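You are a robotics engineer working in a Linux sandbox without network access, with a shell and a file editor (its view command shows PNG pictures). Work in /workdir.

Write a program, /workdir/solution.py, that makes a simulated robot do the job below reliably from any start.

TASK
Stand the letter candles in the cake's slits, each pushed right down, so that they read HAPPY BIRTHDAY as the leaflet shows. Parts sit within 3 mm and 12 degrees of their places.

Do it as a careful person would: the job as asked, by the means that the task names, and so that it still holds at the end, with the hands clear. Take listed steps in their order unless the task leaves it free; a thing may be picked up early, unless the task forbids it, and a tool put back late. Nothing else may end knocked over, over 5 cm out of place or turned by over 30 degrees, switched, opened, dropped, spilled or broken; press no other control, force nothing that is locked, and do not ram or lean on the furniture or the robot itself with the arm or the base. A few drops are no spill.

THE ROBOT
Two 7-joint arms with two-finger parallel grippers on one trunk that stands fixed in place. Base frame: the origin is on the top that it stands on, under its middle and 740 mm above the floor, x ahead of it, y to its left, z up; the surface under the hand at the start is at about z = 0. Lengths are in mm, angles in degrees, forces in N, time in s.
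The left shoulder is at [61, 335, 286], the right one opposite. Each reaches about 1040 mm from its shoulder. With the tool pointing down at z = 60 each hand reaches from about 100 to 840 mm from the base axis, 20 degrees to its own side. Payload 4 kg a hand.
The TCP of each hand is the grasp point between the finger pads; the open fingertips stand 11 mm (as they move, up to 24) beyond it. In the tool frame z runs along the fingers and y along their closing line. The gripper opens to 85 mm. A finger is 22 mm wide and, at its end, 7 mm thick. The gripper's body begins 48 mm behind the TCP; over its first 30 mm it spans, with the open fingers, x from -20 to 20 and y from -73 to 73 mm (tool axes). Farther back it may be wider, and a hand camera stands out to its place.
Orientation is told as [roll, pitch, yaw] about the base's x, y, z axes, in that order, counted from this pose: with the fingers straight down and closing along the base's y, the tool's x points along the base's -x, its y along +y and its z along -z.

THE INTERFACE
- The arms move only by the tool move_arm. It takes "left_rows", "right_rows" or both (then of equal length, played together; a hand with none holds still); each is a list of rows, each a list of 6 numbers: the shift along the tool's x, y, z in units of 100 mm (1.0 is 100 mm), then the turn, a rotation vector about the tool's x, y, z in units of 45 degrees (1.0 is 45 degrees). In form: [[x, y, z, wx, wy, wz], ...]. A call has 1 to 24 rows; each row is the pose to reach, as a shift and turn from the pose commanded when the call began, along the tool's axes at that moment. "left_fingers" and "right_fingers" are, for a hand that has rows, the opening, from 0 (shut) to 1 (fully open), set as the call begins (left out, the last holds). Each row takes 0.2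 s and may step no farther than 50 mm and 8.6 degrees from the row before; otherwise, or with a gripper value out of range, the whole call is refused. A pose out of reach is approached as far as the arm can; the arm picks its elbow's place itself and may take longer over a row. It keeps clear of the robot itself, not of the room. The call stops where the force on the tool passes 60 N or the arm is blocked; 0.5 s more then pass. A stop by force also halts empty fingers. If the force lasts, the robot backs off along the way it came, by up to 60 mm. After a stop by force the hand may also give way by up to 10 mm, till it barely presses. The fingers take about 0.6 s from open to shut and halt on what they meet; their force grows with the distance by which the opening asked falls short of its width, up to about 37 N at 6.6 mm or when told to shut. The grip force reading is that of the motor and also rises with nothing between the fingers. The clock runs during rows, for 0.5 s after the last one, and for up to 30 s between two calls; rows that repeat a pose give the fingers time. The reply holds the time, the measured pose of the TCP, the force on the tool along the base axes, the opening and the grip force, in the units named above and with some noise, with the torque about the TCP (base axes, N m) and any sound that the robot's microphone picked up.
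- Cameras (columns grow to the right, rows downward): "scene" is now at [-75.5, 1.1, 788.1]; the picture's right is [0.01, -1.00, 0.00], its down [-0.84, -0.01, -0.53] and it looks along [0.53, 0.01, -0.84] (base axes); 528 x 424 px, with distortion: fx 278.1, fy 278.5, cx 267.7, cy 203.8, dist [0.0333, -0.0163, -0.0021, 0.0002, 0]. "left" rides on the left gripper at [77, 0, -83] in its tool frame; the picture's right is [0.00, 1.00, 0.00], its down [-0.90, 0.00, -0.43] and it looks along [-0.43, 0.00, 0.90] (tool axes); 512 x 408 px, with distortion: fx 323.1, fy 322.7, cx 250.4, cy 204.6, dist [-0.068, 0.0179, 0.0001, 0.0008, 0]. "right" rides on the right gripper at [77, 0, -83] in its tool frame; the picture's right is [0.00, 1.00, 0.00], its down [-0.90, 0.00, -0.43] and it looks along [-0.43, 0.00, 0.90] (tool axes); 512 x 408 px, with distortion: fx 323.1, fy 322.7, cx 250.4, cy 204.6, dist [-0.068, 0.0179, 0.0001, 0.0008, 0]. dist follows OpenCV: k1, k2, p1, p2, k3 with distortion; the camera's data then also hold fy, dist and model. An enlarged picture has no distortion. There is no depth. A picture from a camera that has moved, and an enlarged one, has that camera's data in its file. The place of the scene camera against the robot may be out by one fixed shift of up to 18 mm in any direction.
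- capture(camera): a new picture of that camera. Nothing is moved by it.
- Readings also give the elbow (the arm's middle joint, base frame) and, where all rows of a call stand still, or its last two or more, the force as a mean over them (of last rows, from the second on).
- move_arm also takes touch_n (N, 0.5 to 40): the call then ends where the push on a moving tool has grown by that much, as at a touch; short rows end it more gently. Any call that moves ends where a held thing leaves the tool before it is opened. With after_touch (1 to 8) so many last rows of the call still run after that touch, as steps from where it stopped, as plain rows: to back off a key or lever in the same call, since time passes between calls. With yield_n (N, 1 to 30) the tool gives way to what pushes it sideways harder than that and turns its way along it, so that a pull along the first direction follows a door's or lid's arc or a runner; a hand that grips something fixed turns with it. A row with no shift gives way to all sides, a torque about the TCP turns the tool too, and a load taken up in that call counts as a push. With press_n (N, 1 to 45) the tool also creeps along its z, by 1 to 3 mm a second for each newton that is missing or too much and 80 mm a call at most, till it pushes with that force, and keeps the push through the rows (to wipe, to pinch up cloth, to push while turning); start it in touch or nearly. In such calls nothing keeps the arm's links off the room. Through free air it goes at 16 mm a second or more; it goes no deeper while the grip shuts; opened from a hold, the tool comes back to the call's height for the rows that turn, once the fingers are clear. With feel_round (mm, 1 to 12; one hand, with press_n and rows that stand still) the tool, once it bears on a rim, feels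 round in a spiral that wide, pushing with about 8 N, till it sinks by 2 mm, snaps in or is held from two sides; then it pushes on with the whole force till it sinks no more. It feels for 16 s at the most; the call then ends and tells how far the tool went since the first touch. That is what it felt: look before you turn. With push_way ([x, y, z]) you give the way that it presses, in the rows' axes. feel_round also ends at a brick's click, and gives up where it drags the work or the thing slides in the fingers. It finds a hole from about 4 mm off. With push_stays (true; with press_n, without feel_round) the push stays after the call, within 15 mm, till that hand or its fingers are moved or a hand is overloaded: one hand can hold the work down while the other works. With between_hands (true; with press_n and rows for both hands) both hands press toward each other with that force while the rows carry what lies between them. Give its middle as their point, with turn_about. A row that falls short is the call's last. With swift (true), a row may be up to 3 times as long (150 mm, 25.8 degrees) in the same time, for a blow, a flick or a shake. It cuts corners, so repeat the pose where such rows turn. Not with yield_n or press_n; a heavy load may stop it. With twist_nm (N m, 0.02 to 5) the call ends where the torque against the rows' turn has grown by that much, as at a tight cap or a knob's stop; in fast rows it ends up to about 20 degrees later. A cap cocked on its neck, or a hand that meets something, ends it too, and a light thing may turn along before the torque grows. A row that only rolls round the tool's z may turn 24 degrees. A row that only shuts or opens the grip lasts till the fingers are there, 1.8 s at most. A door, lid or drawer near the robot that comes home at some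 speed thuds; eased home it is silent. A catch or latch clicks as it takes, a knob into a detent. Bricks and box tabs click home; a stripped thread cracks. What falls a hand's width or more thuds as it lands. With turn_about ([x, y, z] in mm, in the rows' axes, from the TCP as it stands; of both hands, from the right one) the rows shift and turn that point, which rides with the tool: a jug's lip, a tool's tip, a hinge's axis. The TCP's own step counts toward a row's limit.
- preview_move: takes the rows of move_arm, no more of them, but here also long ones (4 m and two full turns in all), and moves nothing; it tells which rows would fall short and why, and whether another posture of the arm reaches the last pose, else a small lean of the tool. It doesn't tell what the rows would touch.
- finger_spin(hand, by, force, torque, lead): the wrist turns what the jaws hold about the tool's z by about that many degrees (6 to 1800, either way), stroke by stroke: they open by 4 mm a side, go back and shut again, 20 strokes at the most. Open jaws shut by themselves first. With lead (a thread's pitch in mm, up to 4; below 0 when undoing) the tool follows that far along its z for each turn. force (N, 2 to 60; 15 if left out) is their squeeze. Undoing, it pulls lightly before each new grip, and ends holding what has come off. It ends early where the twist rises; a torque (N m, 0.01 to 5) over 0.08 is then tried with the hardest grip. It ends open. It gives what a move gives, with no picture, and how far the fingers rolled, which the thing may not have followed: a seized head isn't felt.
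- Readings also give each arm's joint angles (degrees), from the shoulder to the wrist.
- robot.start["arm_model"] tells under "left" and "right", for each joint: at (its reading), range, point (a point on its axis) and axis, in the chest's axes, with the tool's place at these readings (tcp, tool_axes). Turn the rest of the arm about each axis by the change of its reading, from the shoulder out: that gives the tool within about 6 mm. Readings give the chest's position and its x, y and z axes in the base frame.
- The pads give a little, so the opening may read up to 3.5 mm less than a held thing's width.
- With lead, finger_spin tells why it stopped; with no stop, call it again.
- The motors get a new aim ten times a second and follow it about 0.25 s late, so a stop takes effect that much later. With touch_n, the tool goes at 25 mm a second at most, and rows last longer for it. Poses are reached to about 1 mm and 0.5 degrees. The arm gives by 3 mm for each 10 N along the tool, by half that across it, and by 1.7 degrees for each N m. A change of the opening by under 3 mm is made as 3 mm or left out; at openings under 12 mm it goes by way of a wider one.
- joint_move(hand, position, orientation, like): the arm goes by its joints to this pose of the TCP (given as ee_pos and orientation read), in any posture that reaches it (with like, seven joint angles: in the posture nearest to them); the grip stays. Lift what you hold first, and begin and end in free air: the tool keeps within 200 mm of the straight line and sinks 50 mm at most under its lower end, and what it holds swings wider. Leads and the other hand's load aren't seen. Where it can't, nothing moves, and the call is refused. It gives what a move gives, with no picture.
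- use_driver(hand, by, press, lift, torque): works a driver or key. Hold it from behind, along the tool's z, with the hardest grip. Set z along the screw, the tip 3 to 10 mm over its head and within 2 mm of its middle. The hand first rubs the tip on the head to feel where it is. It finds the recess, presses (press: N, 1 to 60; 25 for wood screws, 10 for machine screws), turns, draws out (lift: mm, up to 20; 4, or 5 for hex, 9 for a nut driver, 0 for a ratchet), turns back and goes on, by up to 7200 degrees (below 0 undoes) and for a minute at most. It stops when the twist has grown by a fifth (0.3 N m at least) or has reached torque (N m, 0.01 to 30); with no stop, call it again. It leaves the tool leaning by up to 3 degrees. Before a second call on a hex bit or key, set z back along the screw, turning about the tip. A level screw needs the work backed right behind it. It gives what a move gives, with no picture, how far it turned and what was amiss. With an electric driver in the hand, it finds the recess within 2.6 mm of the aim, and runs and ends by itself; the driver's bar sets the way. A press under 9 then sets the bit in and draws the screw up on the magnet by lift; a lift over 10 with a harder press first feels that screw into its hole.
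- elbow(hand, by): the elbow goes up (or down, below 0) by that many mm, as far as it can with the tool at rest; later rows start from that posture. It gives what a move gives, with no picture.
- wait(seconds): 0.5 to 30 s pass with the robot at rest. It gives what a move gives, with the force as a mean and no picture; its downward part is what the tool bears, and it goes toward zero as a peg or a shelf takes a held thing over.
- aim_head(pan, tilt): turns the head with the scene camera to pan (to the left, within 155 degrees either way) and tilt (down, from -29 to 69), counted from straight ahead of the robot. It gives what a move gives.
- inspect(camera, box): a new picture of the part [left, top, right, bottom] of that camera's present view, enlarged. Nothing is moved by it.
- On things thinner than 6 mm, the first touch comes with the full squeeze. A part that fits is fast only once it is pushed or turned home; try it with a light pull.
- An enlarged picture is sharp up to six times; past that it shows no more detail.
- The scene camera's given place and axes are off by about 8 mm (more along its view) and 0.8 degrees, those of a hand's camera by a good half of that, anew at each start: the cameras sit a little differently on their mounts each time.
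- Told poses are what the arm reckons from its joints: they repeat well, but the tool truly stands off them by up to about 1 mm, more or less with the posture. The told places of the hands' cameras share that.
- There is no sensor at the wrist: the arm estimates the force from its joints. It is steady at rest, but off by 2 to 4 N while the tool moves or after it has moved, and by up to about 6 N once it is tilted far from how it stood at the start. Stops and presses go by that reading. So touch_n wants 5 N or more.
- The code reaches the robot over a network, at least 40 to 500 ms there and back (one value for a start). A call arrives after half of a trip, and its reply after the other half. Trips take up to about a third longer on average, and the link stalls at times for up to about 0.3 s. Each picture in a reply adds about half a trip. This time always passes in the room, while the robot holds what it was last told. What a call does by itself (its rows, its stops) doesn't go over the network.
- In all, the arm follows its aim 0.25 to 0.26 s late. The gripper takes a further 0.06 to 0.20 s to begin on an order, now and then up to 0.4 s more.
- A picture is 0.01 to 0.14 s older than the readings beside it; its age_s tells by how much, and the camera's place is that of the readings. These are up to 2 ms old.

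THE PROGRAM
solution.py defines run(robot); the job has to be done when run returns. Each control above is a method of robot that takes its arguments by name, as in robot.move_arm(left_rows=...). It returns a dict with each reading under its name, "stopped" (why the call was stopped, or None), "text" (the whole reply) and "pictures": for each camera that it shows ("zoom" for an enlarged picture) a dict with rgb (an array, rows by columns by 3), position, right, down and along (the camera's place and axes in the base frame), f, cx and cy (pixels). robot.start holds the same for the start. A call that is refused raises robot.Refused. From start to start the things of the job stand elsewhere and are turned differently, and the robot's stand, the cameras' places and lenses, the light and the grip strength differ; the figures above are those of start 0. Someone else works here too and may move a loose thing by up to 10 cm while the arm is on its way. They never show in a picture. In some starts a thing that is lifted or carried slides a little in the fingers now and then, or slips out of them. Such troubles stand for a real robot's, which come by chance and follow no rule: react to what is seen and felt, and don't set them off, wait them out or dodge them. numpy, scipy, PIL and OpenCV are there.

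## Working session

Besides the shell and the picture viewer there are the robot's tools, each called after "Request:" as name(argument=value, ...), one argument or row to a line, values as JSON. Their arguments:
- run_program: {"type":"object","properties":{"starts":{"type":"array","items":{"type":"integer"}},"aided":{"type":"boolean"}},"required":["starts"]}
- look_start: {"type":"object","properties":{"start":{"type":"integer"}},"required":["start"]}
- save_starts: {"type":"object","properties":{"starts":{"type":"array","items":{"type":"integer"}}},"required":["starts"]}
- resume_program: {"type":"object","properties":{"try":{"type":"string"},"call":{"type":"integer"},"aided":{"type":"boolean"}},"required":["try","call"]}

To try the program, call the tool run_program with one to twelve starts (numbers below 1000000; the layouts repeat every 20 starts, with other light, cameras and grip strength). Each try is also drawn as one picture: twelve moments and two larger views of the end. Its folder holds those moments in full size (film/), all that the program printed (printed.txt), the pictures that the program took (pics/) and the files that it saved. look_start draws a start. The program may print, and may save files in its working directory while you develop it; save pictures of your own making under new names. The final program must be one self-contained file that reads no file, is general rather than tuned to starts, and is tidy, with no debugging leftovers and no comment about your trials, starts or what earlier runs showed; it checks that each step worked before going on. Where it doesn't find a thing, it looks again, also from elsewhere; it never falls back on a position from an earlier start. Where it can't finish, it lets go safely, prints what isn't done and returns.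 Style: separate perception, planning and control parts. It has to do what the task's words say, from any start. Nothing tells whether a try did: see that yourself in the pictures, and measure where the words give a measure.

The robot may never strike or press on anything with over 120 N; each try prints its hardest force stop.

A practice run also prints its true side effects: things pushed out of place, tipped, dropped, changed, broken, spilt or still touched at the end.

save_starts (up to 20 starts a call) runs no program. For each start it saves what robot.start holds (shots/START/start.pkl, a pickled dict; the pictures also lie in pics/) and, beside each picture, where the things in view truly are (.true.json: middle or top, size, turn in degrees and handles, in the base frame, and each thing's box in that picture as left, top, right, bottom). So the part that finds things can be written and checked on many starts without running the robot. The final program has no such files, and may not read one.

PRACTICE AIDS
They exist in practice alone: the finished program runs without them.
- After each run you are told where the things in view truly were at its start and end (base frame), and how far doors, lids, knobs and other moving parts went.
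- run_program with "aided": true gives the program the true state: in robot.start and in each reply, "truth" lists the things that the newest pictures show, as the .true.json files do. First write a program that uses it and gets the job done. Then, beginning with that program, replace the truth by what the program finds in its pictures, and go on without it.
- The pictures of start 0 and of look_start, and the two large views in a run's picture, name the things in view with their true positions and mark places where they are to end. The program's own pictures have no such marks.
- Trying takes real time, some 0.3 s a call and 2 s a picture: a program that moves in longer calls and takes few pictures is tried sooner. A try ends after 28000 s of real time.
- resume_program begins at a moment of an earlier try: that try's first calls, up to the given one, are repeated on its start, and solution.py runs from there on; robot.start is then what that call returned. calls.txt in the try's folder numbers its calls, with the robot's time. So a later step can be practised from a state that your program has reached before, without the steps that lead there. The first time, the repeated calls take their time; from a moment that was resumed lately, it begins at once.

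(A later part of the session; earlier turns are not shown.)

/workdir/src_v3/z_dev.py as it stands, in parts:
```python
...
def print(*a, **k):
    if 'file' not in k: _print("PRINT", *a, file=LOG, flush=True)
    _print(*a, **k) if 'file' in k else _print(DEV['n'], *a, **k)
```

Request:
run_program(
  starts=[304,305,306,307,308,309,310,311,312,313,314,317],
)

```text
start 304: the program ran to its end; ended at 614 s after 360 calls; force stops 0; side effects: none; picture: runs/023_start304/film.png
truly, at the start (base frame, mm): birthday cake middle [413.0, -2.0, 34.0], turned -90.0 degrees; red letter candle middle [388.0, 343.0, 34.0], turned -90.0 degrees; yellow letter candle middle [388.0, 299.0, 34.0], turned -90.0 degrees; pink letter candle middle [388.0, 255.0, 34.0], turned -90.0 degrees; green letter candle middle [388.0, 211.0, 34.0], turned -90.0 degrees; red letter candle middle [308.0, 343.0, 34.0], turned -90.0 degrees; blue letter candle middle [308.0, 299.0, 34.0], turned -90.0 degrees; orange letter candle middle [308.0, 255.0, 34.0], turned -90.0 degrees; yellow letter candle middle [397.0, -290.0, 34.0], turned -110.0 degrees; white letter candle middle [382.0, -332.0, 34.0], turned -110.0 degrees; purple letter candle middle [367.0, -373.0, 34.0], turned -110.0 degrees; orange letter candle middle [352.0, -415.0, 34.0], turned -110.0 degrees; teal letter candle middle [322.0, -263.0, 34.0], turned -110.0 degrees; green letter candle middle [307.0, -305.0, 34.0], turned -110.0 degrees; candle leaflet middle [634.0, 190.0, 133.0], turned -90.0 degrees; beech candle block middle [348.0, 277.0, 14.0], turned -90.0 degrees
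truly, at the end (base frame, mm): birthday cake middle [414.0, -2.0, 34.0], turned -90.0 degrees; red letter candle middle [445.0, 58.0, 70.0], turned -90.0 degrees; yellow letter candle middle [445.0, -2.0, 70.0], turned -90.0 degrees; pink letter candle middle [381.0, 43.0, 70.0], turned -90.0 degrees; green letter candle middle [446.0, -62.0, 70.0], turned -90.0 degrees; red letter candle middle [382.0, -17.0, 70.0], turned -89.0 degrees; blue letter candle middle [381.0, 103.0, 70.0], turned -90.0 degrees; orange letter candle middle [382.0, -77.0, 70.0], turned -88.0 degrees; yellow letter candle middle [446.0, -32.0, 70.0], turned -90.0 degrees; white letter candle middle [382.0, -47.0, 70.0], turned -90.0 degrees; purple letter candle middle [381.0, 73.0, 70.0], turned -90.0 degrees; orange letter candle middle [445.0, 28.0, 70.0], turned -90.0 degrees; teal letter candle middle [381.0, 13.0, 70.0], turned -90.0 degrees; green letter candle middle [382.0, -107.0, 70.0], turned -89.0 degrees; red tea towel middle [367.0, 496.0, 23.0], its own corners [[250.0, 566.0, 35.0], [275.0, 414.0, 53.0], [469.0, 424.0, 39.0], [486.0, 561.0, 16.0]], 21% lying open; teal t-shirt middle [429.0, -655.0, 35.0], its own corners (two of the hem, then the upper outer ends) [[510.0, -659.0, 2.0], [434.0, -678.0, 1.0], [413.0, -556.0, 1.0], [490.0, -728.0, 3.0]], the middle of its top edge [337.0, -602.0, 2.0], 17% lying open
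All candles are seated: HAPPY BIRTHDAY.

start 305: the program ran to its end; ended at 713 s after 360 calls; force stops 0; side effects: none; picture: runs/023_start305/film.png
truly, at the start (base frame, mm): birthday cake middle [267.0, 35.0, 34.0], turned 104.0 degrees; red letter candle middle [288.0, 393.0, 34.0], turned -90.0 degrees; yellow letter candle middle [288.0, 349.0, 34.0], turned -90.0 degrees; pink letter candle middle [288.0, 305.0, 34.0], turned -90.0 degrees; green letter candle middle [288.0, 261.0, 34.0], turned -90.0 degrees; red letter candle middle [208.0, 393.0, 34.0], turned -90.0 degrees; blue letter candle middle [208.0, 349.0, 34.0], turned -90.0 degrees; orange letter candle middle [208.0, 305.0, 34.0], turned -90.0 degrees; yellow letter candle middle [259.0, -210.0, 34.0], turned -79.0 degrees; white letter candle middle [267.0, -254.0, 34.0], turned -79.0 degrees; purple letter candle middle [275.0, -297.0, 34.0], turned -79.0 degrees; orange letter candle middle [283.0, -340.0, 34.0], turned -79.0 degrees; teal letter candle middle [180.0, -225.0, 34.0], turned -79.0 degrees; green letter candle middle [188.0, -268.0, 34.0], turned -79.0 degrees; light switch rocker middle [634.0, 420.0, 453.0], turned to 7.0 degrees (shut -7.0, open 7.0); icing leaflet middle [537.0, -203.0, 133.0], turned -90.0 degrees
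truly, at the end (base frame, mm): birthday cake middle [268.0, 36.0, 34.0], turned 104.0 degrees; red letter candle middle [252.0, -31.0, 70.0], turned 104.0 degrees; yellow letter candle middle [230.0, 56.0, 70.0], turned 105.0 degrees; pink letter candle middle [310.0, 0.0, 70.0], turned 105.0 degrees; green letter candle middle [222.0, 86.0, 70.0], turned 104.0 degrees; red letter candle middle [295.0, 58.0, 70.0], turned 105.0 degrees; blue letter candle middle [325.0, -58.0, 70.0], turned 104.0 degrees; orange letter candle middle [281.0, 116.0, 70.0], turned 104.0 degrees; yellow letter candle middle [237.0, 27.0, 70.0], turned 104.0 degrees; white letter candle middle [288.0, 87.0, 70.0], turned 104.0 degrees; purple letter candle middle [318.0, -29.0, 70.0], turned 105.0 degrees; orange letter candle middle [244.0, -2.0, 70.0], turned 104.0 degrees; teal letter candle middle [303.0, 29.0, 70.0], turned 104.0 degrees; green letter candle middle [273.0, 145.0, 70.0], turned 105.0 degrees; teal t-shirt middle [329.0, -605.0, 35.0], its own corners (two of the hem, then the upper outer ends) [[410.0, -609.0, 2.0], [334.0, -628.0, 1.0], [313.0, -507.0, 1.0], [390.0, -678.0, 3.0]], the middle of its top edge [237.0, -552.0, 2.0], 17% lying open; red tea towel middle [267.0, 546.0, 23.0], its own corners [[150.0, 616.0, 35.0], [175.0, 464.0, 53.0], [369.0, 474.0, 39.0], [386.0, 611.0, 16.0]], 21% lying open
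truly, parts that move: light switch rocker turns from -7 (shut) to 7 (open) degrees: 7 at the start, 7 to 7 on the way, 7 at the end
All candles are seated: HAPPY BIRTHDAY.

start 306: the program ran to its end; ended at 573 s after 362 calls; force stops 0; side effects: none; picture: runs/023_start306/film.png
truly, at the start (base frame, mm): birthday cake middle [373.0, 21.0, 34.0], turned -93.0 degrees; red letter candle middle [383.0, 380.0, 34.0], turned -100.0 degrees; yellow letter candle middle [375.0, 337.0, 34.0], turned -100.0 degrees; pink letter candle middle [368.0, 293.0, 34.0], turned -100.0 degrees; green letter candle middle [360.0, 250.0, 34.0], turned -100.0 degrees; red letter candle middle [304.0, 393.0, 34.0], turned -100.0 degrees; blue letter candle middle [296.0, 350.0, 34.0], turned -100.0 degrees; orange letter candle middle [289.0, 307.0, 34.0], turned -100.0 degrees; yellow letter candle middle [376.0, -239.0, 34.0], turned -82.0 degrees; white letter candle middle [382.0, -283.0, 34.0], turned -82.0 degrees; purple letter candle middle [388.0, -326.0, 34.0], turned -82.0 degrees; orange letter candle middle [394.0, -370.0, 34.0], turned -82.0 degrees; teal letter candle middle [297.0, -250.0, 34.0], turned -82.0 degrees; green letter candle middle [303.0, -294.0, 34.0], turned -82.0 degrees; candle leaflet middle [608.0, 256.0, 133.0], turned -90.0 degrees; beech candle block middle [332.0, 322.0, 14.0], turned -100.0 degrees
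truly, at the end (base frame, mm): birthday cake middle [373.0, 21.0, 34.0], turned -93.0 degrees; red letter candle middle [408.0, 79.0, 70.0], turned -93.0 degrees; yellow letter candle middle [404.0, -10.0, 70.0], turned -92.0 degrees; pink letter candle middle [343.0, 67.0, 70.0], turned -93.0 degrees; green letter candle middle [402.0, -40.0, 70.0], turned -93.0 degrees; red letter candle middle [341.0, 8.0, 70.0], turned -93.0 degrees; blue letter candle middle [347.0, 127.0, 70.0], turned -93.0 degrees; orange letter candle middle [338.0, -52.0, 70.0], turned -93.0 degrees; yellow letter candle middle [405.0, 19.0, 70.0], turned -93.0 degrees; white letter candle middle [339.0, -22.0, 70.0], turned -93.0 degrees; purple letter candle middle [345.0, 97.0, 70.0], turned -93.0 degrees; orange letter candle middle [406.0, 50.0, 70.0], turned -93.0 degrees; teal letter candle middle [342.0, 37.0, 70.0], turned -92.0 degrees; green letter candle middle [336.0, -82.0, 70.0], turned -93.0 degrees; red tea towel middle [367.0, 546.0, 23.0], its own corners [[250.0, 616.0, 35.0], [275.0, 464.0, 53.0], [469.0, 474.0, 39.0], [486.0, 611.0, 16.0]], 21% lying open; blue washing tub middle [368.0, 542.0, 33.0], turned -90.0 degrees
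All candles are seated: HAPPY BIRTHDAY.

start 307: the program ran to its end; ended at 608 s after 359 calls; force stops 0; side effects: none; picture: runs/023_start307/film.png
truly, at the start (base frame, mm): birthday cake middle [338.0, 2.0, 34.0], turned -91.0 degrees; red letter candle middle [333.0, 341.0, 34.0], turned -91.0 degrees; yellow letter candle middle [332.0, 298.0, 34.0], turned -91.0 degrees; pink letter candle middle [332.0, 253.0, 34.0], turned -91.0 degrees; green letter candle middle [331.0, 209.0, 34.0], turned -91.0 degrees; red letter candle middle [253.0, 343.0, 34.0], turned -91.0 degrees; blue letter candle middle [252.0, 299.0, 34.0], turned -91.0 degrees; orange letter candle middle [252.0, 255.0, 34.0], turned -91.0 degrees; yellow letter candle middle [318.0, -246.0, 34.0], turned -92.0 degrees; white letter candle middle [317.0, -290.0, 34.0], turned -92.0 degrees; purple letter candle middle [315.0, -334.0, 34.0], turned -92.0 degrees; orange letter candle middle [313.0, -378.0, 34.0], turned -92.0 degrees; teal letter candle middle [238.0, -243.0, 34.0], turned -92.0 degrees; green letter candle middle [237.0, -287.0, 34.0], turned -92.0 degrees; candle leaflet middle [579.0, 210.0, 133.0], turned -88.0 degrees; light switch rocker middle [684.0, 370.0, 453.0], turned to 7.0 degrees (shut -7.0, open 7.0)
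truly, at the end (base frame, mm): birthday cake middle [338.0, 2.0, 34.0], turned -91.0 degrees; red letter candle middle [371.0, 62.0, 70.0], turned -91.0 degrees; yellow letter candle middle [370.0, 2.0, 70.0], turned -91.0 degrees; pink letter candle middle [307.0, 48.0, 70.0], turned -91.0 degrees; green letter candle middle [369.0, -58.0, 70.0], turned -91.0 degrees; red letter candle middle [306.0, -12.0, 70.0], turned -91.0 degrees; blue letter candle middle [308.0, 108.0, 70.0], turned -91.0 degrees; orange letter candle middle [305.0, -72.0, 70.0], turned -91.0 degrees; yellow letter candle middle [370.0, -28.0, 70.0], turned -91.0 degrees; white letter candle middle [305.0, -42.0, 70.0], turned -91.0 degrees; purple letter candle middle [307.0, 78.0, 70.0], turned -91.0 degrees; orange letter candle middle [370.0, 32.0, 70.0], turned -91.0 degrees; teal letter candle middle [306.0, 18.0, 70.0], turned -91.0 degrees; green letter candle middle [304.0, -102.0, 70.0], turned -90.0 degrees; teal t-shirt middle [379.0, -655.0, 35.0], its own corners (two of the hem, then the upper outer ends) [[460.0, -659.0, 2.0], [384.0, -678.0, 1.0], [363.0, -556.0, 1.0], [440.0, -728.0, 3.0]], the middle of its top edge [287.0, -602.0, 2.0], 17% lying open; red tea towel middle [317.0, 496.0, 23.0], its own corners [[200.0, 566.0, 35.0], [225.0, 414.0, 53.0], [419.0, 424.0, 39.0], [436.0, 561.0, 16.0]], 21% lying open
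truly, parts that move: light switch rocker turns from -7 (shut) to 7 (open) degrees: 7 at the start, 7 to 7 on the way, 7 at the end
All candles are seated: HAPPY BIRTHDAY.

start 308: the program ran to its end; ended at 642 s after 363 calls; force stops 0; side effects: none; picture: runs/023_start308/film.png
truly, at the start (base frame, mm): birthday cake middle [256.0, -73.0, 34.0], turned -73.0 degrees; red letter candle middle [288.0, 293.0, 34.0], turned -90.0 degrees; yellow letter candle middle [288.0, 249.0, 34.0], turned -90.0 degrees; pink letter candle middle [288.0, 205.0, 34.0], turned -90.0 degrees; green letter candle middle [288.0, 161.0, 34.0], turned -90.0 degrees; red letter candle middle [208.0, 293.0, 34.0], turned -90.0 degrees; blue letter candle middle [208.0, 249.0, 34.0], turned -90.0 degrees; orange letter candle middle [208.0, 205.0, 34.0], turned -90.0 degrees; yellow letter candle middle [265.0, -319.0, 34.0], turned -87.0 degrees; white letter candle middle [268.0, -363.0, 34.0], turned -87.0 degrees; purple letter candle middle [270.0, -407.0, 34.0], turned -87.0 degrees; orange letter candle middle [273.0, -451.0, 34.0], turned -87.0 degrees; teal letter candle middle [185.0, -324.0, 34.0], turned -87.0 degrees; green letter candle middle [188.0, -368.0, 34.0], turned -87.0 degrees; icing leaflet middle [537.0, -303.0, 133.0], turned -90.0 degrees; candle leaflet middle [517.0, 145.0, 133.0], turned -91.0 degrees
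truly, at the end (base frame, mm): birthday cake middle [257.0, -73.0, 33.0], turned -73.0 degrees; red letter candle middle [270.0, -7.0, 69.0], turned -73.0 degrees; yellow letter candle middle [287.0, -64.0, 69.0], turned -73.0 degrees; pink letter candle middle [213.0, -40.0, 69.0], turned -73.0 degrees; green letter candle middle [305.0, -121.0, 69.0], turned -73.0 degrees; red letter candle middle [230.0, -97.0, 69.0], turned -73.0 degrees; blue letter candle middle [196.0, 17.0, 69.0], turned -73.0 degrees; orange letter candle middle [248.0, -154.0, 69.0], turned -73.0 degrees; yellow letter candle middle [296.0, -93.0, 69.0], turned -73.0 degrees; white letter candle middle [240.0, -126.0, 69.0], turned -73.0 degrees; purple letter candle middle [204.0, -11.0, 69.0], turned -73.0 degrees; orange letter candle middle [278.0, -35.0, 69.0], turned -73.0 degrees; teal letter candle middle [222.0, -68.0, 69.0], turned -73.0 degrees; green letter candle middle [257.0, -183.0, 69.0], turned -73.0 degrees; teal t-shirt middle [329.0, -705.0, 35.0], its own corners (two of the hem, then the upper outer ends) [[410.0, -709.0, 2.0], [334.0, -728.0, 1.0], [313.0, -607.0, 1.0], [390.0, -778.0, 3.0]], the middle of its top edge [237.0, -652.0, 2.0], 17% lying open; red tea towel middle [267.0, 446.0, 23.0], its own corners [[150.0, 516.0, 35.0], [175.0, 364.0, 53.0], [369.0, 374.0, 39.0], [386.0, 511.0, 16.0]], 21% lying open
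Looking again: the slit for the I is not where it was.
All candles are seated: HAPPY BIRTHDAY.

start 309: the program ran to its end; ended at 582 s after 352 calls; force stops 0; side effects: none; picture: runs/023_start309/film.png
truly, at the start (base frame, mm): birthday cake middle [366.0, -72.0, 34.0], turned -89.0 degrees; red letter candle middle [325.0, 286.0, 34.0], turned -97.0 degrees; yellow letter candle middle [320.0, 242.0, 34.0], turned -97.0 degrees; pink letter candle middle [314.0, 198.0, 34.0], turned -97.0 degrees; green letter candle middle [308.0, 155.0, 34.0], turned -97.0 degrees; red letter candle middle [246.0, 296.0, 34.0], turned -97.0 degrees; blue letter candle middle [240.0, 252.0, 34.0], turned -97.0 degrees; orange letter candle middle [235.0, 209.0, 34.0], turned -97.0 degrees; yellow letter candle middle [352.0, -311.0, 34.0], turned -105.0 degrees; white letter candle middle [341.0, -354.0, 34.0], turned -105.0 degrees; purple letter candle middle [329.0, -396.0, 34.0], turned -105.0 degrees; orange letter candle middle [318.0, -438.0, 34.0], turned -105.0 degrees; teal letter candle middle [275.0, -290.0, 34.0], turned -105.0 degrees; green letter candle middle [264.0, -333.0, 34.0], turned -105.0 degrees; candle leaflet middle [587.0, 157.0, 133.0], turned -90.0 degrees; icing leaflet middle [587.0, -303.0, 133.0], turned -90.0 degrees
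truly, at the end (base frame, mm): birthday cake middle [366.0, -71.0, 34.0], turned -90.0 degrees; red letter candle middle [397.0, -11.0, 70.0], turned -90.0 degrees; yellow letter candle middle [397.0, -101.0, 70.0], turned -90.0 degrees; pink letter candle middle [333.0, -27.0, 70.0], turned -90.0 degrees; green letter candle middle [398.0, -131.0, 70.0], turned -90.0 degrees; red letter candle middle [334.0, -86.0, 70.0], turned -90.0 degrees; blue letter candle middle [333.0, 33.0, 70.0], turned -90.0 degrees; orange letter candle middle [334.0, -146.0, 70.0], turned -90.0 degrees; yellow letter candle middle [397.0, -71.0, 70.0], turned -90.0 degrees; white letter candle middle [334.0, -117.0, 70.0], turned -90.0 degrees; purple letter candle middle [333.0, 3.0, 70.0], turned -90.0 degrees; orange letter candle middle [397.0, -41.0, 70.0], turned -90.0 degrees; teal letter candle middle [334.0, -57.0, 70.0], turned -90.0 degrees; green letter candle middle [334.0, -176.0, 70.0], turned -90.0 degrees; teal t-shirt middle [379.0, -705.0, 35.0], its own corners (two of the hem, then the upper outer ends) [[460.0, -709.0, 2.0], [384.0, -728.0, 1.0], [363.0, -606.0, 1.0], [440.0, -778.0, 3.0]], the middle of its top edge [287.0, -652.0, 2.0], 17% lying open; red tea towel middle [317.0, 446.0, 23.0], its own corners [[200.0, 516.0, 35.0], [225.0, 364.0, 53.0], [419.0, 374.0, 39.0], [436.0, 511.0, 16.0]], 21% lying open
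All candles are seated: HAPPY BIRTHDAY.

start 310: the program ran to its end; ended at 731 s after 346 calls; force stops 0; side effects: none; picture: runs/023_start310/film.png
truly, at the start (base frame, mm): birthday cake middle [220.0, -79.0, 34.0], turned -82.0 degrees; red letter candle middle [276.0, 280.0, 34.0], turned -92.0 degrees; yellow letter candle middle [275.0, 236.0, 34.0], turned -92.0 degrees; pink letter candle middle [274.0, 192.0, 34.0], turned -92.0 degrees; green letter candle middle [273.0, 148.0, 34.0], turned -92.0 degrees; red letter candle middle [196.0, 282.0, 34.0], turned -92.0 degrees; blue letter candle middle [195.0, 238.0, 34.0], turned -92.0 degrees; orange letter candle middle [194.0, 194.0, 34.0], turned -92.0 degrees; yellow letter candle middle [283.0, -322.0, 34.0], turned -97.0 degrees; white letter candle middle [278.0, -366.0, 34.0], turned -97.0 degrees; purple letter candle middle [273.0, -409.0, 34.0], turned -97.0 degrees; orange letter candle middle [267.0, -453.0, 34.0], turned -97.0 degrees; teal letter candle middle [204.0, -312.0, 34.0], turned -97.0 degrees; green letter candle middle [198.0, -356.0, 34.0], turned -97.0 degrees; icing leaflet middle [537.0, -303.0, 133.0], turned -90.0 degrees; candle leaflet middle [517.0, 181.0, 133.0], turned -88.0 degrees
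truly, at the end (base frame, mm): birthday cake middle [219.0, -78.0, 34.0], turned -82.0 degrees; red letter candle middle [242.0, -14.0, 70.0], turned -82.0 degrees; yellow letter candle middle [250.0, -74.0, 70.0], turned -82.0 degrees; pink letter candle middle [181.0, -38.0, 70.0], turned -82.0 degrees; green letter candle middle [259.0, -133.0, 70.0], turned -82.0 degrees; red letter candle middle [189.0, -98.0, 70.0], turned -82.0 degrees; blue letter candle middle [173.0, 21.0, 70.0], turned -82.0 degrees; orange letter candle middle [197.0, -157.0, 70.0], turned -83.0 degrees; yellow letter candle middle [255.0, -103.0, 70.0], turned -82.0 degrees; white letter candle middle [194.0, -127.0, 70.0], turned -82.0 degrees; purple letter candle middle [177.0, -8.0, 70.0], turned -82.0 degrees; orange letter candle middle [246.0, -44.0, 70.0], turned -82.0 degrees; teal letter candle middle [185.0, -68.0, 70.0], turned -82.0 degrees; green letter candle middle [201.0, -186.0, 70.0], turned -82.0 degrees; teal t-shirt middle [329.0, -705.0, 35.0], its own corners (two of the hem, then the upper outer ends) [[410.0, -710.0, 2.0], [334.0, -728.0, 1.0], [313.0, -607.0, 1.0], [390.0, -778.0, 3.0]], the middle of its top edge [237.0, -653.0, 2.0], 17% lying open; red tea towel middle [267.0, 446.0, 23.0], its own corners [[150.0, 516.0, 35.0], [175.0, 364.0, 53.0], [369.0, 374.0, 39.0], [386.0, 511.0, 16.0]], 21% lying open
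All candles are seated: HAPPY BIRTHDAY.

start 311: the program ran to its end; ended at 568 s after 356 calls; force stops 0; side effects: none; picture: runs/023_start311/film.png
truly, at the start (base frame, mm): birthday cake middle [338.0, -116.0, 34.0], turned -92.0 degrees; red letter candle middle [338.0, 243.0, 34.0], turned -90.0 degrees; yellow letter candle middle [338.0, 199.0, 34.0], turned -90.0 degrees; pink letter candle middle [338.0, 155.0, 34.0], turned -90.0 degrees; green letter candle middle [338.0, 111.0, 34.0], turned -90.0 degrees; red letter candle middle [258.0, 243.0, 34.0], turned -90.0 degrees; blue letter candle middle [258.0, 199.0, 34.0], turned -90.0 degrees; orange letter candle middle [258.0, 155.0, 34.0], turned -90.0 degrees; yellow letter candle middle [325.0, -396.0, 34.0], turned -94.0 degrees; white letter candle middle [322.0, -441.0, 34.0], turned -94.0 degrees; purple letter candle middle [319.0, -484.0, 34.0], turned -94.0 degrees; orange letter candle middle [316.0, -528.0, 34.0], turned -94.0 degrees; icing leaflet middle [587.0, -353.0, 133.0], turned -90.0 degrees; candle leaflet middle [576.0, 160.0, 133.0], turned -88.0 degrees; light switch rocker middle [684.0, 270.0, 453.0], turned to 7.0 degrees (shut -7.0, open 7.0); walnut candle block middle [281.0, -460.0, 14.0], turned -94.0 degrees
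truly, at the end (base frame, mm): birthday cake middle [339.0, -116.0, 34.0], turned -92.0 degrees; red letter candle middle [372.0, -57.0, 70.0], turned -92.0 degrees; yellow letter candle middle [370.0, -117.0, 70.0], turned -92.0 degrees; pink letter candle middle [308.0, -71.0, 70.0], turned -92.0 degrees; green letter candle middle [369.0, -177.0, 70.0], turned -92.0 degrees; red letter candle middle [306.0, -130.0, 70.0], turned -92.0 degrees; blue letter candle middle [310.0, -10.0, 70.0], turned -92.0 degrees; orange letter candle middle [371.0, -87.0, 70.0], turned -92.0 degrees; yellow letter candle middle [370.0, -147.0, 70.0], turned -92.0 degrees; white letter candle middle [305.0, -160.0, 70.0], turned -92.0 degrees; purple letter candle middle [309.0, -40.0, 70.0], turned -92.0 degrees; orange letter candle middle [304.0, -190.0, 70.0], turned -92.0 degrees; teal letter candle middle [307.0, -100.0, 70.0], turned -92.0 degrees; green letter candle middle [303.0, -220.0, 70.0], turned -92.0 degrees; walnut candle block middle [278.0, -460.0, 14.0], turned -94.0 degrees; teal t-shirt middle [380.0, -755.0, 35.0], its own corners (two of the hem, then the upper outer ends) [[460.0, -759.0, 2.0], [384.0, -778.0, 1.0], [363.0, -656.0, 1.0], [440.0, -828.0, 3.0]], the middle of its top edge [287.0, -702.0, 2.0], 17% lying open
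truly, parts that move: light switch rocker turns from -7 (shut) to 7 (open) degrees: 7 at the start, 7 to 7 on the way, 7 at the end
All candles are seated: HAPPY BIRTHDAY.

start 312: the program ran to its end; ended at 1282 s after 674 calls; force stops 0; side effects: none; picture: runs/023_start312/film.png
truly, at the start (base frame, mm): birthday cake middle [335.0, -27.0, 34.0], turned -102.0 degrees; red letter candle middle [336.0, 360.0, 34.0], turned -87.0 degrees; yellow letter candle middle [338.0, 317.0, 34.0], turned -87.0 degrees; pink letter candle middle [341.0, 272.0, 34.0], turned -87.0 degrees; green letter candle middle [344.0, 229.0, 34.0], turned -87.0 degrees; red letter candle middle [256.0, 356.0, 34.0], turned -87.0 degrees; blue letter candle middle [259.0, 312.0, 34.0], turned -87.0 degrees; orange letter candle middle [261.0, 268.0, 34.0], turned -87.0 degrees; yellow letter candle middle [310.0, -276.0, 34.0], turned -74.0 degrees; white letter candle middle [322.0, -318.0, 34.0], turned -74.0 degrees; purple letter candle middle [334.0, -361.0, 34.0], turned -74.0 degrees; orange letter candle middle [346.0, -403.0, 34.0], turned -74.0 degrees; teal letter candle middle [233.0, -298.0, 34.0], turned -74.0 degrees; green letter candle middle [245.0, -340.0, 34.0], turned -74.0 degrees; icing leaflet middle [587.0, -253.0, 133.0], turned -90.0 degrees; candle leaflet middle [587.0, 207.0, 133.0], turned -90.0 degrees
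truly, at the end (base frame, mm): birthday cake middle [335.0, -27.0, 34.0], turned -102.0 degrees; red letter candle middle [378.0, 25.0, 70.0], turned -102.0 degrees; yellow letter candle middle [366.0, -33.0, 70.0], turned -102.0 degrees; pink letter candle middle [312.0, 23.0, 70.0], turned -102.0 degrees; green letter candle middle [354.0, -92.0, 70.0], turned -102.0 degrees; red letter candle middle [300.0, -34.0, 70.0], turned -102.0 degrees; blue letter candle middle [325.0, 82.0, 70.0], turned -102.0 degrees; orange letter candle middle [288.0, -93.0, 70.0], turned -102.0 degrees; yellow letter candle middle [360.0, -62.0, 70.0], turned -102.0 degrees; white letter candle middle [294.0, -64.0, 70.0], turned -102.0 degrees; purple letter candle middle [319.0, 53.0, 70.0], turned 78.0 degrees; orange letter candle middle [372.0, -4.0, 70.0], turned -102.0 degrees; teal letter candle middle [306.0, -5.0, 70.0], turned 78.0 degrees; green letter candle middle [226.0, -648.0, 40.0], turned 6.0 degrees; walnut candle block middle [245.0, -605.0, 22.0], turned 6.0 degrees; teal t-shirt middle [378.0, -652.0, 26.0], its own corners (two of the hem, then the upper outer ends) [[460.0, -660.0, 2.0], [384.0, -677.0, 1.0], [371.0, -556.0, 1.0], [440.0, -728.0, 3.0]], the middle of its top edge [287.0, -598.0, 2.0], 17% lying open
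truly, parts that move: light switch rocker turns from -7 (shut) to 7 (open) degrees: 7 at the start, 7 to 7 on the way, 7 at the end
Looking again: the slit for the A is not where it was.
Looking again: the right arm fell short.
Looking again: the I is not where it stood.
Looking again: the I doesn't look seated.
Looking again: the D doesn't look seated.
Looking again: the Y is not where it stood.
Looking again: the Y is not where it stood.
Not done: Y (slit 13).

start 313: the program ran to its end; ended at 610 s after 355 calls; force stops 0; side effects: none; picture: runs/023_start313/film.png
truly, at the start (base frame, mm): birthday cake middle [296.0, 13.0, 34.0], turned -91.0 degrees; red letter candle middle [281.0, 393.0, 34.0], turned -84.0 degrees; yellow letter candle middle [286.0, 350.0, 34.0], turned -84.0 degrees; pink letter candle middle [291.0, 305.0, 34.0], turned -84.0 degrees; green letter candle middle [296.0, 262.0, 34.0], turned -84.0 degrees; red letter candle middle [202.0, 384.0, 34.0], turned -84.0 degrees; blue letter candle middle [206.0, 341.0, 34.0], turned -84.0 degrees; orange letter candle middle [211.0, 297.0, 34.0], turned -84.0 degrees; yellow letter candle middle [256.0, -219.0, 34.0], turned -86.0 degrees; white letter candle middle [259.0, -263.0, 34.0], turned -86.0 degrees; purple letter candle middle [262.0, -307.0, 34.0], turned -86.0 degrees; orange letter candle middle [266.0, -351.0, 34.0], turned -86.0 degrees; teal letter candle middle [176.0, -225.0, 34.0], turned -86.0 degrees; green letter candle middle [179.0, -269.0, 34.0], turned -86.0 degrees; candle leaflet middle [529.0, 248.0, 133.0], turned -89.0 degrees; light switch rocker middle [634.0, 420.0, 453.0], turned to 7.0 degrees (shut -7.0, open 7.0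)
truly, at the end (base frame, mm): birthday cake middle [296.0, 13.0, 34.0], turned -91.0 degrees; red letter candle middle [329.0, 73.0, 70.0], turned -91.0 degrees; yellow letter candle middle [327.0, -17.0, 70.0], turned -91.0 degrees; pink letter candle middle [265.0, 58.0, 70.0], turned -91.0 degrees; green letter candle middle [327.0, -48.0, 70.0], turned -91.0 degrees; red letter candle middle [263.0, -1.0, 70.0], turned -91.0 degrees; blue letter candle middle [266.0, 118.0, 70.0], turned -91.0 degrees; orange letter candle middle [263.0, -61.0, 70.0], turned -91.0 degrees; yellow letter candle middle [328.0, 13.0, 70.0], turned -91.0 degrees; white letter candle middle [263.0, -32.0, 70.0], turned -91.0 degrees; purple letter candle middle [265.0, 89.0, 70.0], turned -91.0 degrees; orange letter candle middle [328.0, 43.0, 70.0], turned -91.0 degrees; teal letter candle middle [264.0, 28.0, 70.0], turned -91.0 degrees; green letter candle middle [262.0, -91.0, 70.0], turned -91.0 degrees; teal t-shirt middle [329.0, -605.0, 35.0], its own corners (two of the hem, then the upper outer ends) [[410.0, -609.0, 2.0], [334.0, -628.0, 1.0], [313.0, -507.0, 1.0], [390.0, -678.0, 3.0]], the middle of its top edge [237.0, -552.0, 2.0], 17% lying open; red tea towel middle [267.0, 546.0, 23.0], its own corners [[150.0, 616.0, 35.0], [175.0, 464.0, 53.0], [369.0, 474.0, 39.0], [386.0, 611.0, 16.0]], 21% lying open
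truly, parts that move: light switch rocker turns from -7 (shut) to 7 (open) degrees: 7 at the start, 7 to 7 on the way, 7 at the end
All candles are seated: HAPPY BIRTHDAY.

start 314: the program ran to its end; ended at 646 s after 353 calls; force stops 0; side effects: none; picture: runs/023_start314/film.png
truly, at the start (base frame, mm): birthday cake middle [309.0, -90.0, 34.0], turned 20.0 degrees; red letter candle middle [365.0, 278.0, 34.0], turned -87.0 degrees; yellow letter candle middle [367.0, 235.0, 34.0], turned -87.0 degrees; pink letter candle middle [369.0, 190.0, 34.0], turned -87.0 degrees; green letter candle middle [372.0, 146.0, 34.0], turned -87.0 degrees; red letter candle middle [285.0, 274.0, 34.0], turned -87.0 degrees; blue letter candle middle [287.0, 230.0, 34.0], turned -87.0 degrees; orange letter candle middle [289.0, 186.0, 34.0], turned -87.0 degrees; yellow letter candle middle [368.0, -322.0, 34.0], turned -94.0 degrees; white letter candle middle [365.0, -366.0, 34.0], turned -94.0 degrees; purple letter candle middle [362.0, -410.0, 34.0], turned -94.0 degrees; orange letter candle middle [359.0, -453.0, 34.0], turned -94.0 degrees; teal letter candle middle [288.0, -316.0, 34.0], turned -94.0 degrees; green letter candle middle [285.0, -360.0, 34.0], turned -94.0 degrees; icing leaflet middle [637.0, -303.0, 133.0], turned -90.0 degrees; walnut candle block middle [323.0, -385.0, 14.0], turned -94.0 degrees
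truly, at the end (base frame, mm): birthday cake middle [309.0, -88.0, 34.0], turned 20.0 degrees; red letter candle middle [242.0, -79.0, 70.0], turned 20.0 degrees; yellow letter candle middle [298.0, -59.0, 70.0], turned 20.0 degrees; pink letter candle middle [278.0, -134.0, 70.0], turned 20.0 degrees; green letter candle middle [355.0, -38.0, 70.0], turned 20.0 degrees; red letter candle middle [334.0, -113.0, 70.0], turned 20.0 degrees; blue letter candle middle [221.0, -155.0, 70.0], turned 20.0 degrees; orange letter candle middle [270.0, -69.0, 70.0], turned 20.0 degrees; yellow letter candle middle [326.0, -48.0, 70.0], turned 20.0 degrees; white letter candle middle [362.0, -103.0, 70.0], turned 20.0 degrees; purple letter candle middle [250.0, -144.0, 70.0], turned 20.0 degrees; orange letter candle middle [390.0, -93.0, 70.0], turned 20.0 degrees; teal letter candle middle [306.0, -123.0, 70.0], turned 20.0 degrees; green letter candle middle [419.0, -83.0, 70.0], turned 20.0 degrees; teal t-shirt middle [429.0, -705.0, 35.0], its own corners (two of the hem, then the upper outer ends) [[510.0, -709.0, 2.0], [434.0, -728.0, 1.0], [413.0, -606.0, 1.0], [490.0, -778.0, 3.0]], the middle of its top edge [337.0, -652.0, 2.0], 17% lying open; red tea towel middle [367.0, 446.0, 23.0], its own corners [[250.0, 516.0, 35.0], [275.0, 364.0, 53.0], [469.0, 374.0, 39.0], [486.0, 511.0, 16.0]], 21% lying open
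All candles are seated: HAPPY BIRTHDAY.

start 317: the program ran to its end; ended at 617 s after 360 calls; force stops 0; side effects: none; picture: runs/023_start317/film.png
truly, at the start (base frame, mm): birthday cake middle [338.0, 4.0, 34.0], turned 167.0 degrees; red letter candle middle [399.0, 381.0, 34.0], turned -105.0 degrees; yellow letter candle middle [388.0, 338.0, 34.0], turned -105.0 degrees; pink letter candle middle [376.0, 295.0, 34.0], turned -105.0 degrees; green letter candle middle [365.0, 253.0, 34.0], turned -105.0 degrees; red letter candle middle [321.0, 401.0, 34.0], turned -105.0 degrees; blue letter candle middle [310.0, 358.0, 34.0], turned -105.0 degrees; orange letter candle middle [299.0, 316.0, 34.0], turned -105.0 degrees; yellow letter candle middle [373.0, -250.0, 34.0], turned -91.0 degrees; white letter candle middle [372.0, -294.0, 34.0], turned -91.0 degrees; purple letter candle middle [372.0, -338.0, 34.0], turned -91.0 degrees; orange letter candle middle [371.0, -382.0, 34.0], turned -91.0 degrees; teal letter candle middle [293.0, -249.0, 34.0], turned -91.0 degrees; green letter candle middle [292.0, -293.0, 34.0], turned -91.0 degrees; icing leaflet middle [637.0, -203.0, 133.0], turned -90.0 degrees; walnut candle block middle [332.0, -315.0, 14.0], turned -91.0 degrees
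truly, at the end (base frame, mm): birthday cake middle [338.0, 5.0, 34.0], turned 168.0 degrees; red letter candle middle [390.0, -40.0, 70.0], turned 167.0 degrees; yellow letter candle middle [331.0, -27.0, 70.0], turned 168.0 degrees; pink letter candle middle [388.0, 26.0, 70.0], turned 168.0 degrees; green letter candle middle [272.0, -14.0, 70.0], turned 168.0 degrees; red letter candle middle [330.0, 39.0, 70.0], turned 168.0 degrees; blue letter candle middle [447.0, 14.0, 70.0], turned 168.0 degrees; orange letter candle middle [272.0, 52.0, 70.0], turned 168.0 degrees; yellow letter candle middle [302.0, -20.0, 70.0], turned 168.0 degrees; white letter candle middle [301.0, 45.0, 70.0], turned 167.0 degrees; purple letter candle middle [418.0, 20.0, 70.0], turned 168.0 degrees; orange letter candle middle [360.0, -33.0, 70.0], turned 168.0 degrees; teal letter candle middle [360.0, 32.0, 70.0], turned 168.0 degrees; green letter candle middle [242.0, 58.0, 70.0], turned 168.0 degrees; red tea towel middle [367.0, 546.0, 23.0], its own corners [[250.0, 616.0, 35.0], [275.0, 464.0, 53.0], [469.0, 474.0, 39.0], [486.0, 611.0, 16.0]], 21% lying open; blue washing tub middle [368.0, 542.0, 33.0], turned -90.0 degrees
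All candles are seated: HAPPY BIRTHDAY.
```

View /workdir/runs/023_start312/film.png

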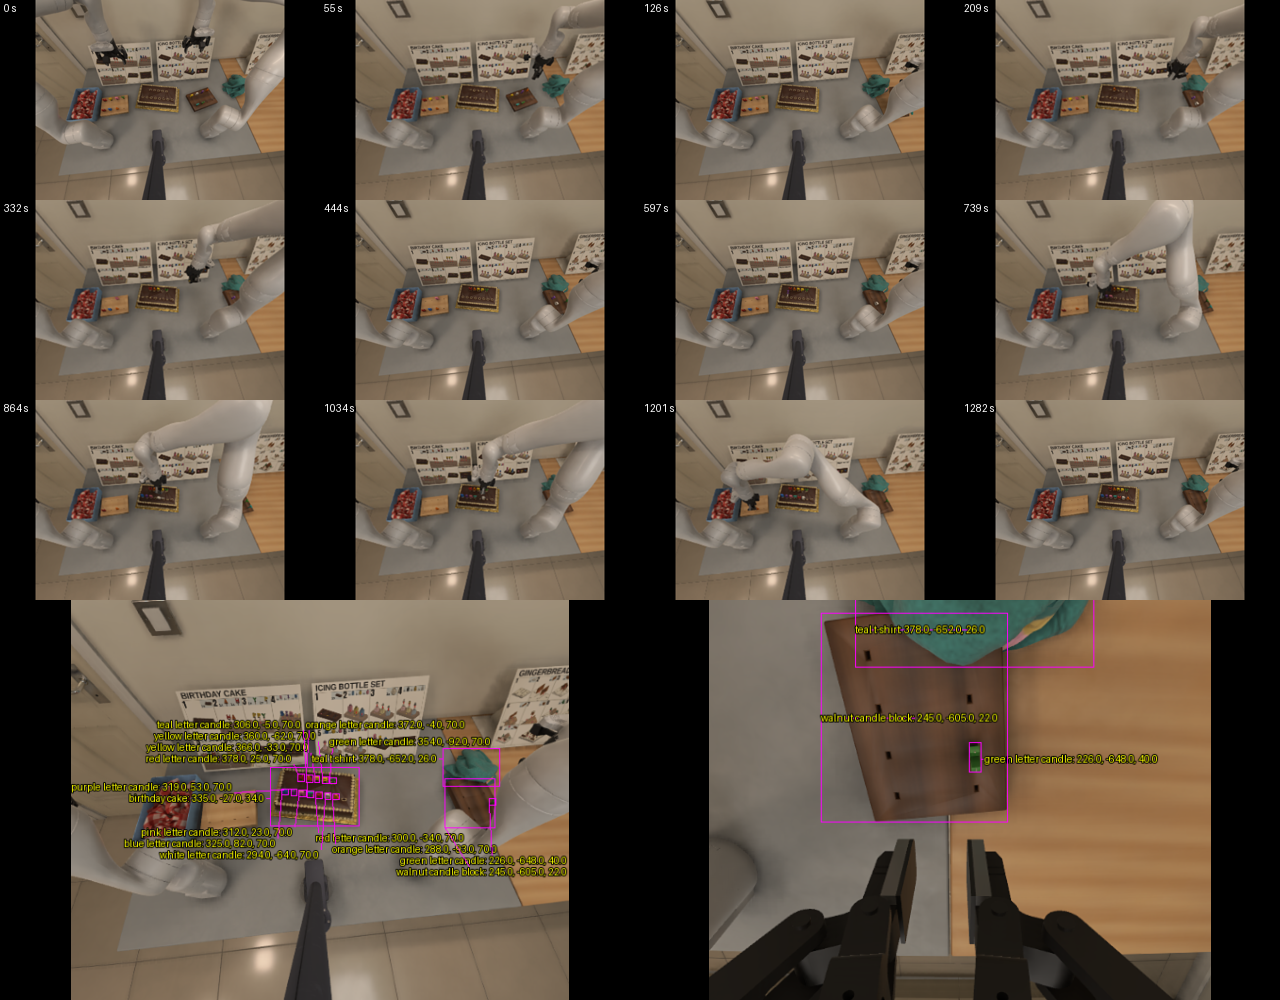

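```bash
cd /workdir && head -c 1500 runs/023_start312/calls.txt; echo; sed -n 55,215p runs/023_start312/calls.txt | cut -c1-170; ls runs/023_start312/pics | wc -l
```

```text
1 1.2 s move_arm
2 3.4 s joint_move
3 5.3 s joint_move
4 8.6 s joint_move
5 9.7 s move_arm
6 14.5 s joint_move
7 14.6 s capture
8 16.1 s inspect
9 19.5 s joint_move
10 21.8 s joint_move
11 23.9 s joint_move
12 25.1 s move_arm
13 25.2 s capture
14 30.3 s joint_move
15 31.5 s move_arm
16 31.5 s capture
17 33.0 s joint_move
18 34.1 s move_arm
19 34.2 s capture
20 35.0 s move_arm
21 40.0 s joint_move
22 41.2 s move_arm
23 41.2 s capture
24 44.2 s joint_move
25 47.1 s joint_move
26 51.7 s joint_move
27 54.7 s joint_move
28 56.9 s joint_move
29 58.8 s joint_move
30 59.9 s move_arm
31 60.0 s capture
32 65.8 s joint_move
33 66.9 s move_arm
34 67.0 s capture
35 68.5 s joint_move
36 69.7 s move_arm
37 69.8 s capture
38 70.5 s move_arm
39 76.3 s joint_move
40 77.5 s move_arm
41 77.5 s capture
42 80.5 s joint_move
43 83.3 s joint_move
44 87.8 s joint_move
45 87.8 s capture
46 89.1 s inspect
47 89.4 s capture
48 90.6 s inspect
49 91.3 s capture
50 92.3 s inspect
51 92.5 s inspect
52 99.3 s joint_move
53 99.4 s inspect
54 100.8 s move_arm
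55 100.9 s inspect
56 103.0 s move_arm
57 104.2 s move_arm
58 105.3 s move_arm
59 105.4 s inspect
60 107.0 s move_arm
61 110.2 s joint_move
62 113.0 s joint_move
63 113.1 s capture
64 116.3 s joint_move
65 119.9 s joint_move
66 125.6 s joint_move
67 125.6 s capture
68 126.8 s inspect
69 127.5 s capture
70 128.4 s inspect
71 128.6 s inspect
72 128.8 s inspect
73 128.9 s inspect
74 133.1 s joint_move
75 133.2 s capture
76 134.2 s inspect
77 137.3 s joint_mo
55 100.9 s inspect
56 103.0 s move_arm
57 104.2 s move_arm
58 105.3 s move_arm
59 105.4 s inspect
60 107.0 s move_arm
61 110.2 s joint_move
62 113.0 s joint_move
63 113.1 s capture
64 116.3 s joint_move
65 119.9 s joint_move
66 125.6 s joint_move
67 125.6 s capture
68 126.8 s inspect
69 127.5 s capture
70 128.4 s inspect
71 128.6 s inspect
72 128.8 s inspect
73 128.9 s inspect
74 133.1 s joint_move
75 133.2 s capture
76 134.2 s inspect
77 137.3 s joint_move
78 137.4 s capture
79 138.3 s inspect
80 147.4 s joint_move
81 147.5 s capture
82 148.4 s inspect
83 152.3 s joint_move
84 156.4 s joint_move
85 156.5 s capture
86 157.4 s inspect
87 160.5 s joint_move
88 160.6 s capture
89 161.5 s inspect
90 170.7 s joint_move
91 170.7 s capture
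92 171.7 s inspect
93 171.9 s inspect
94 179.4 s joint_move
95 186.4 s joint_move
96 186.5 s capture
97 187.9 s move_arm
98 187.9 s capture
99 188.0 s inspect
100 189.2 s move_arm
101 194.0 s move_arm
102 196.5 s move_arm
103 199.4 s move_arm
104 200.4 s move_arm
105 201.5 s move_arm
106 201.6 s inspect
107 202.5 s move_arm
108 205.7 s joint_move
109 209.2 s joint_move
110 215.1 s joint_move
111 218.2 s joint_move
112 218.2 s inspect
113 219.7 s move_arm
114 219.7 s inspect
115 221.9 s move_arm
116 223.1 s move_arm
117 224.2 s move_arm
118 224.2 s inspect
119 225.8 s move_arm
120 227.8 s joint_move
121 229.7 s joint_move
122 229.7 s capture
123 231.1 s move_arm
124 231.2 s capture
125 231.3 s inspect
126 232.5 s move_arm
127 237.2 s move_arm
128 239.8 s move_arm
129 242.7 s move_arm
130 243.7 s move_arm
131 244.8 s move_arm
132 244.9 s inspect
133 246.1 s move_arm
134 247.8 s joint_move
135 247.8 s inspect
136 249.3 s move_arm
137 249.3 s inspect
138 251.5 s move_arm
139 252.6 s move_arm
140 253.8 s move_arm
141 253.9 s inspect
142 255.4 s move_arm
143 257.2 s joint_move
144 259.0 s joint_move
145 259.1 s capture
146 260.5 s move_arm
147 260.5 s capture
148 260.6 s inspect
149 261.8 s move_arm
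150 266.4 s move_arm
151 269.2 s move_arm
152 272.1 s move_arm
153 273.1 s move_arm
154 274.2 s move_arm
155 274.3 s inspect
156 275.4 s move_arm
157 277.4 s joint_move
158 279.4 s joint_move
159 279.5 s inspect
160 280.9 s move_arm
161 281.0 s inspect
162 283.2 s move_arm
163 284.3 s move_arm
164 285.5 s move_arm
165 285.5 s inspect
166 287.1 s move_arm
167 289.0 s joint_move
168 290.9 s joint_move
169 291.0 s capture
170 292.4 s move_arm
171 292.4 s capture
172 292.5 s inspect
173 293.7 s move_arm
174 298.5 s move_arm
175 301.0 s move_arm
176 304.0 s move_arm
177 304.9 s move_arm
178 306.1 s move_arm
179 306.1 s inspect
180 307.0 s move_arm
181 309.0 s joint_move
182 311.2 s joint_move
183 314.4 s joint_move
184 315.7 s joint_move
185 315.8 s inspect
186 317.2 s move_arm
187 317.3 s inspect
188 319.4 s move_arm
189 320.6 s move_arm
190 321.7 s move_arm
191 321.8 s inspect
192 323.4 s move_arm
193 329.1 s joint_move
194 332.5 s joint_move
195 335.6 s joint_move
196 335.7 s capture
197 337.1 s move_arm
198 337.1 s capture
199 337.2 s inspect
200 338.4 s move_arm
201 343.2 s move_arm
202 345.8 s move_arm
203 348.9 s move_arm
204 350.3 s move_arm
205 351.4 s move_arm
206 352.2 s move_arm
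207 355.4 s joint_move
208 358.9 s joint_move
209 364.4 s joint_move
210 364.5 s capture
211 365.7 s inspect
212 369.4 s joint_move
213 372.1 s joint_move
214 374.1 s joint_move
215 375.2 s move_arm
530
```

```bash
cd /workdir && ls runs/023_start312/pics | sed -n 28,56p | tr '\n' ' '; python - <<'E'
import cv2,glob,numpy as np
fs=sorted(glob.glob('/workdir/runs/023_start312/pics/*.png'))
sel=[f for f in fs if 52<=int(f.split('/')[-1].split('_')[0])<=67]
print(sel)
E
```

```text
056_scene.png 057_zoom.json 057_zoom.png 058_scene.json 058_scene.png 059_zoom.json 059_zoom.png 060_scene.json 060_scene.png 061_zoom.json 061_zoom.png 062_zoom.json 062_zoom.png 065_zoom.json 065_zoom.png 067_zoom.json 067_zoom.png 072_zoom.json 072_zoom.png 077_right.json 077_right.png 082_scene.json 082_scene.png 083_zoom.json 083_zoom.png 084_scene.json 084_scene.png 085_zoom.json 085_zoom.png ['/workdir/runs/023_start312/pics/056_scene.png', '/workdir/runs/023_start312/pics/057_zoom.png', '/workdir/runs/023_start312/pics/058_scene.png', '/workdir/runs/023_start312/pics/059_zoom.png', '/workdir/runs/023_start312/pics/060_scene.png', '/workdir/runs/023_start312/pics/061_zoom.png', '/workdir/runs/023_start312/pics/062_zoom.png', '/workdir/runs/023_start312/pics/065_zoom.png', '/workdir/runs/023_start312/pics/067_zoom.png']
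```

```bash
cd /workdir && python - <<'E'
import cv2,glob,numpy as np
d='/workdir/runs/023_start312/pics/'
ims=[cv2.resize(cv2.imread(d+n+'.png'),(426,400)) for n in ('065_zoom','067_zoom','072_zoom','077_right','082_scene','060_scene')]
cv2.imwrite('my/d11.png',np.vstack([np.hstack(ims[:3]),np.hstack(ims[3:])]))
E
ls runs/023_start312; cat runs/023_start312/pics/077_right.json
```

```text
calls.txt
film
film.png
pics
printed.txt
solution.py
{"position": [353.1, -93.2, 255.0], "right": [-0.9796, 0.2008, -0.001], "down": [0.1729, 0.846, 0.5043], "along": [0.1021, 0.4939, -0.8636], "f": 323.1, "cx": 250.4, "cy": 204.6, "fy": 322.7, "dist": [-0.068, 0.0179, 0.0001, 0.0008, 0], "model": "radial", "age_s": 0.037}
```

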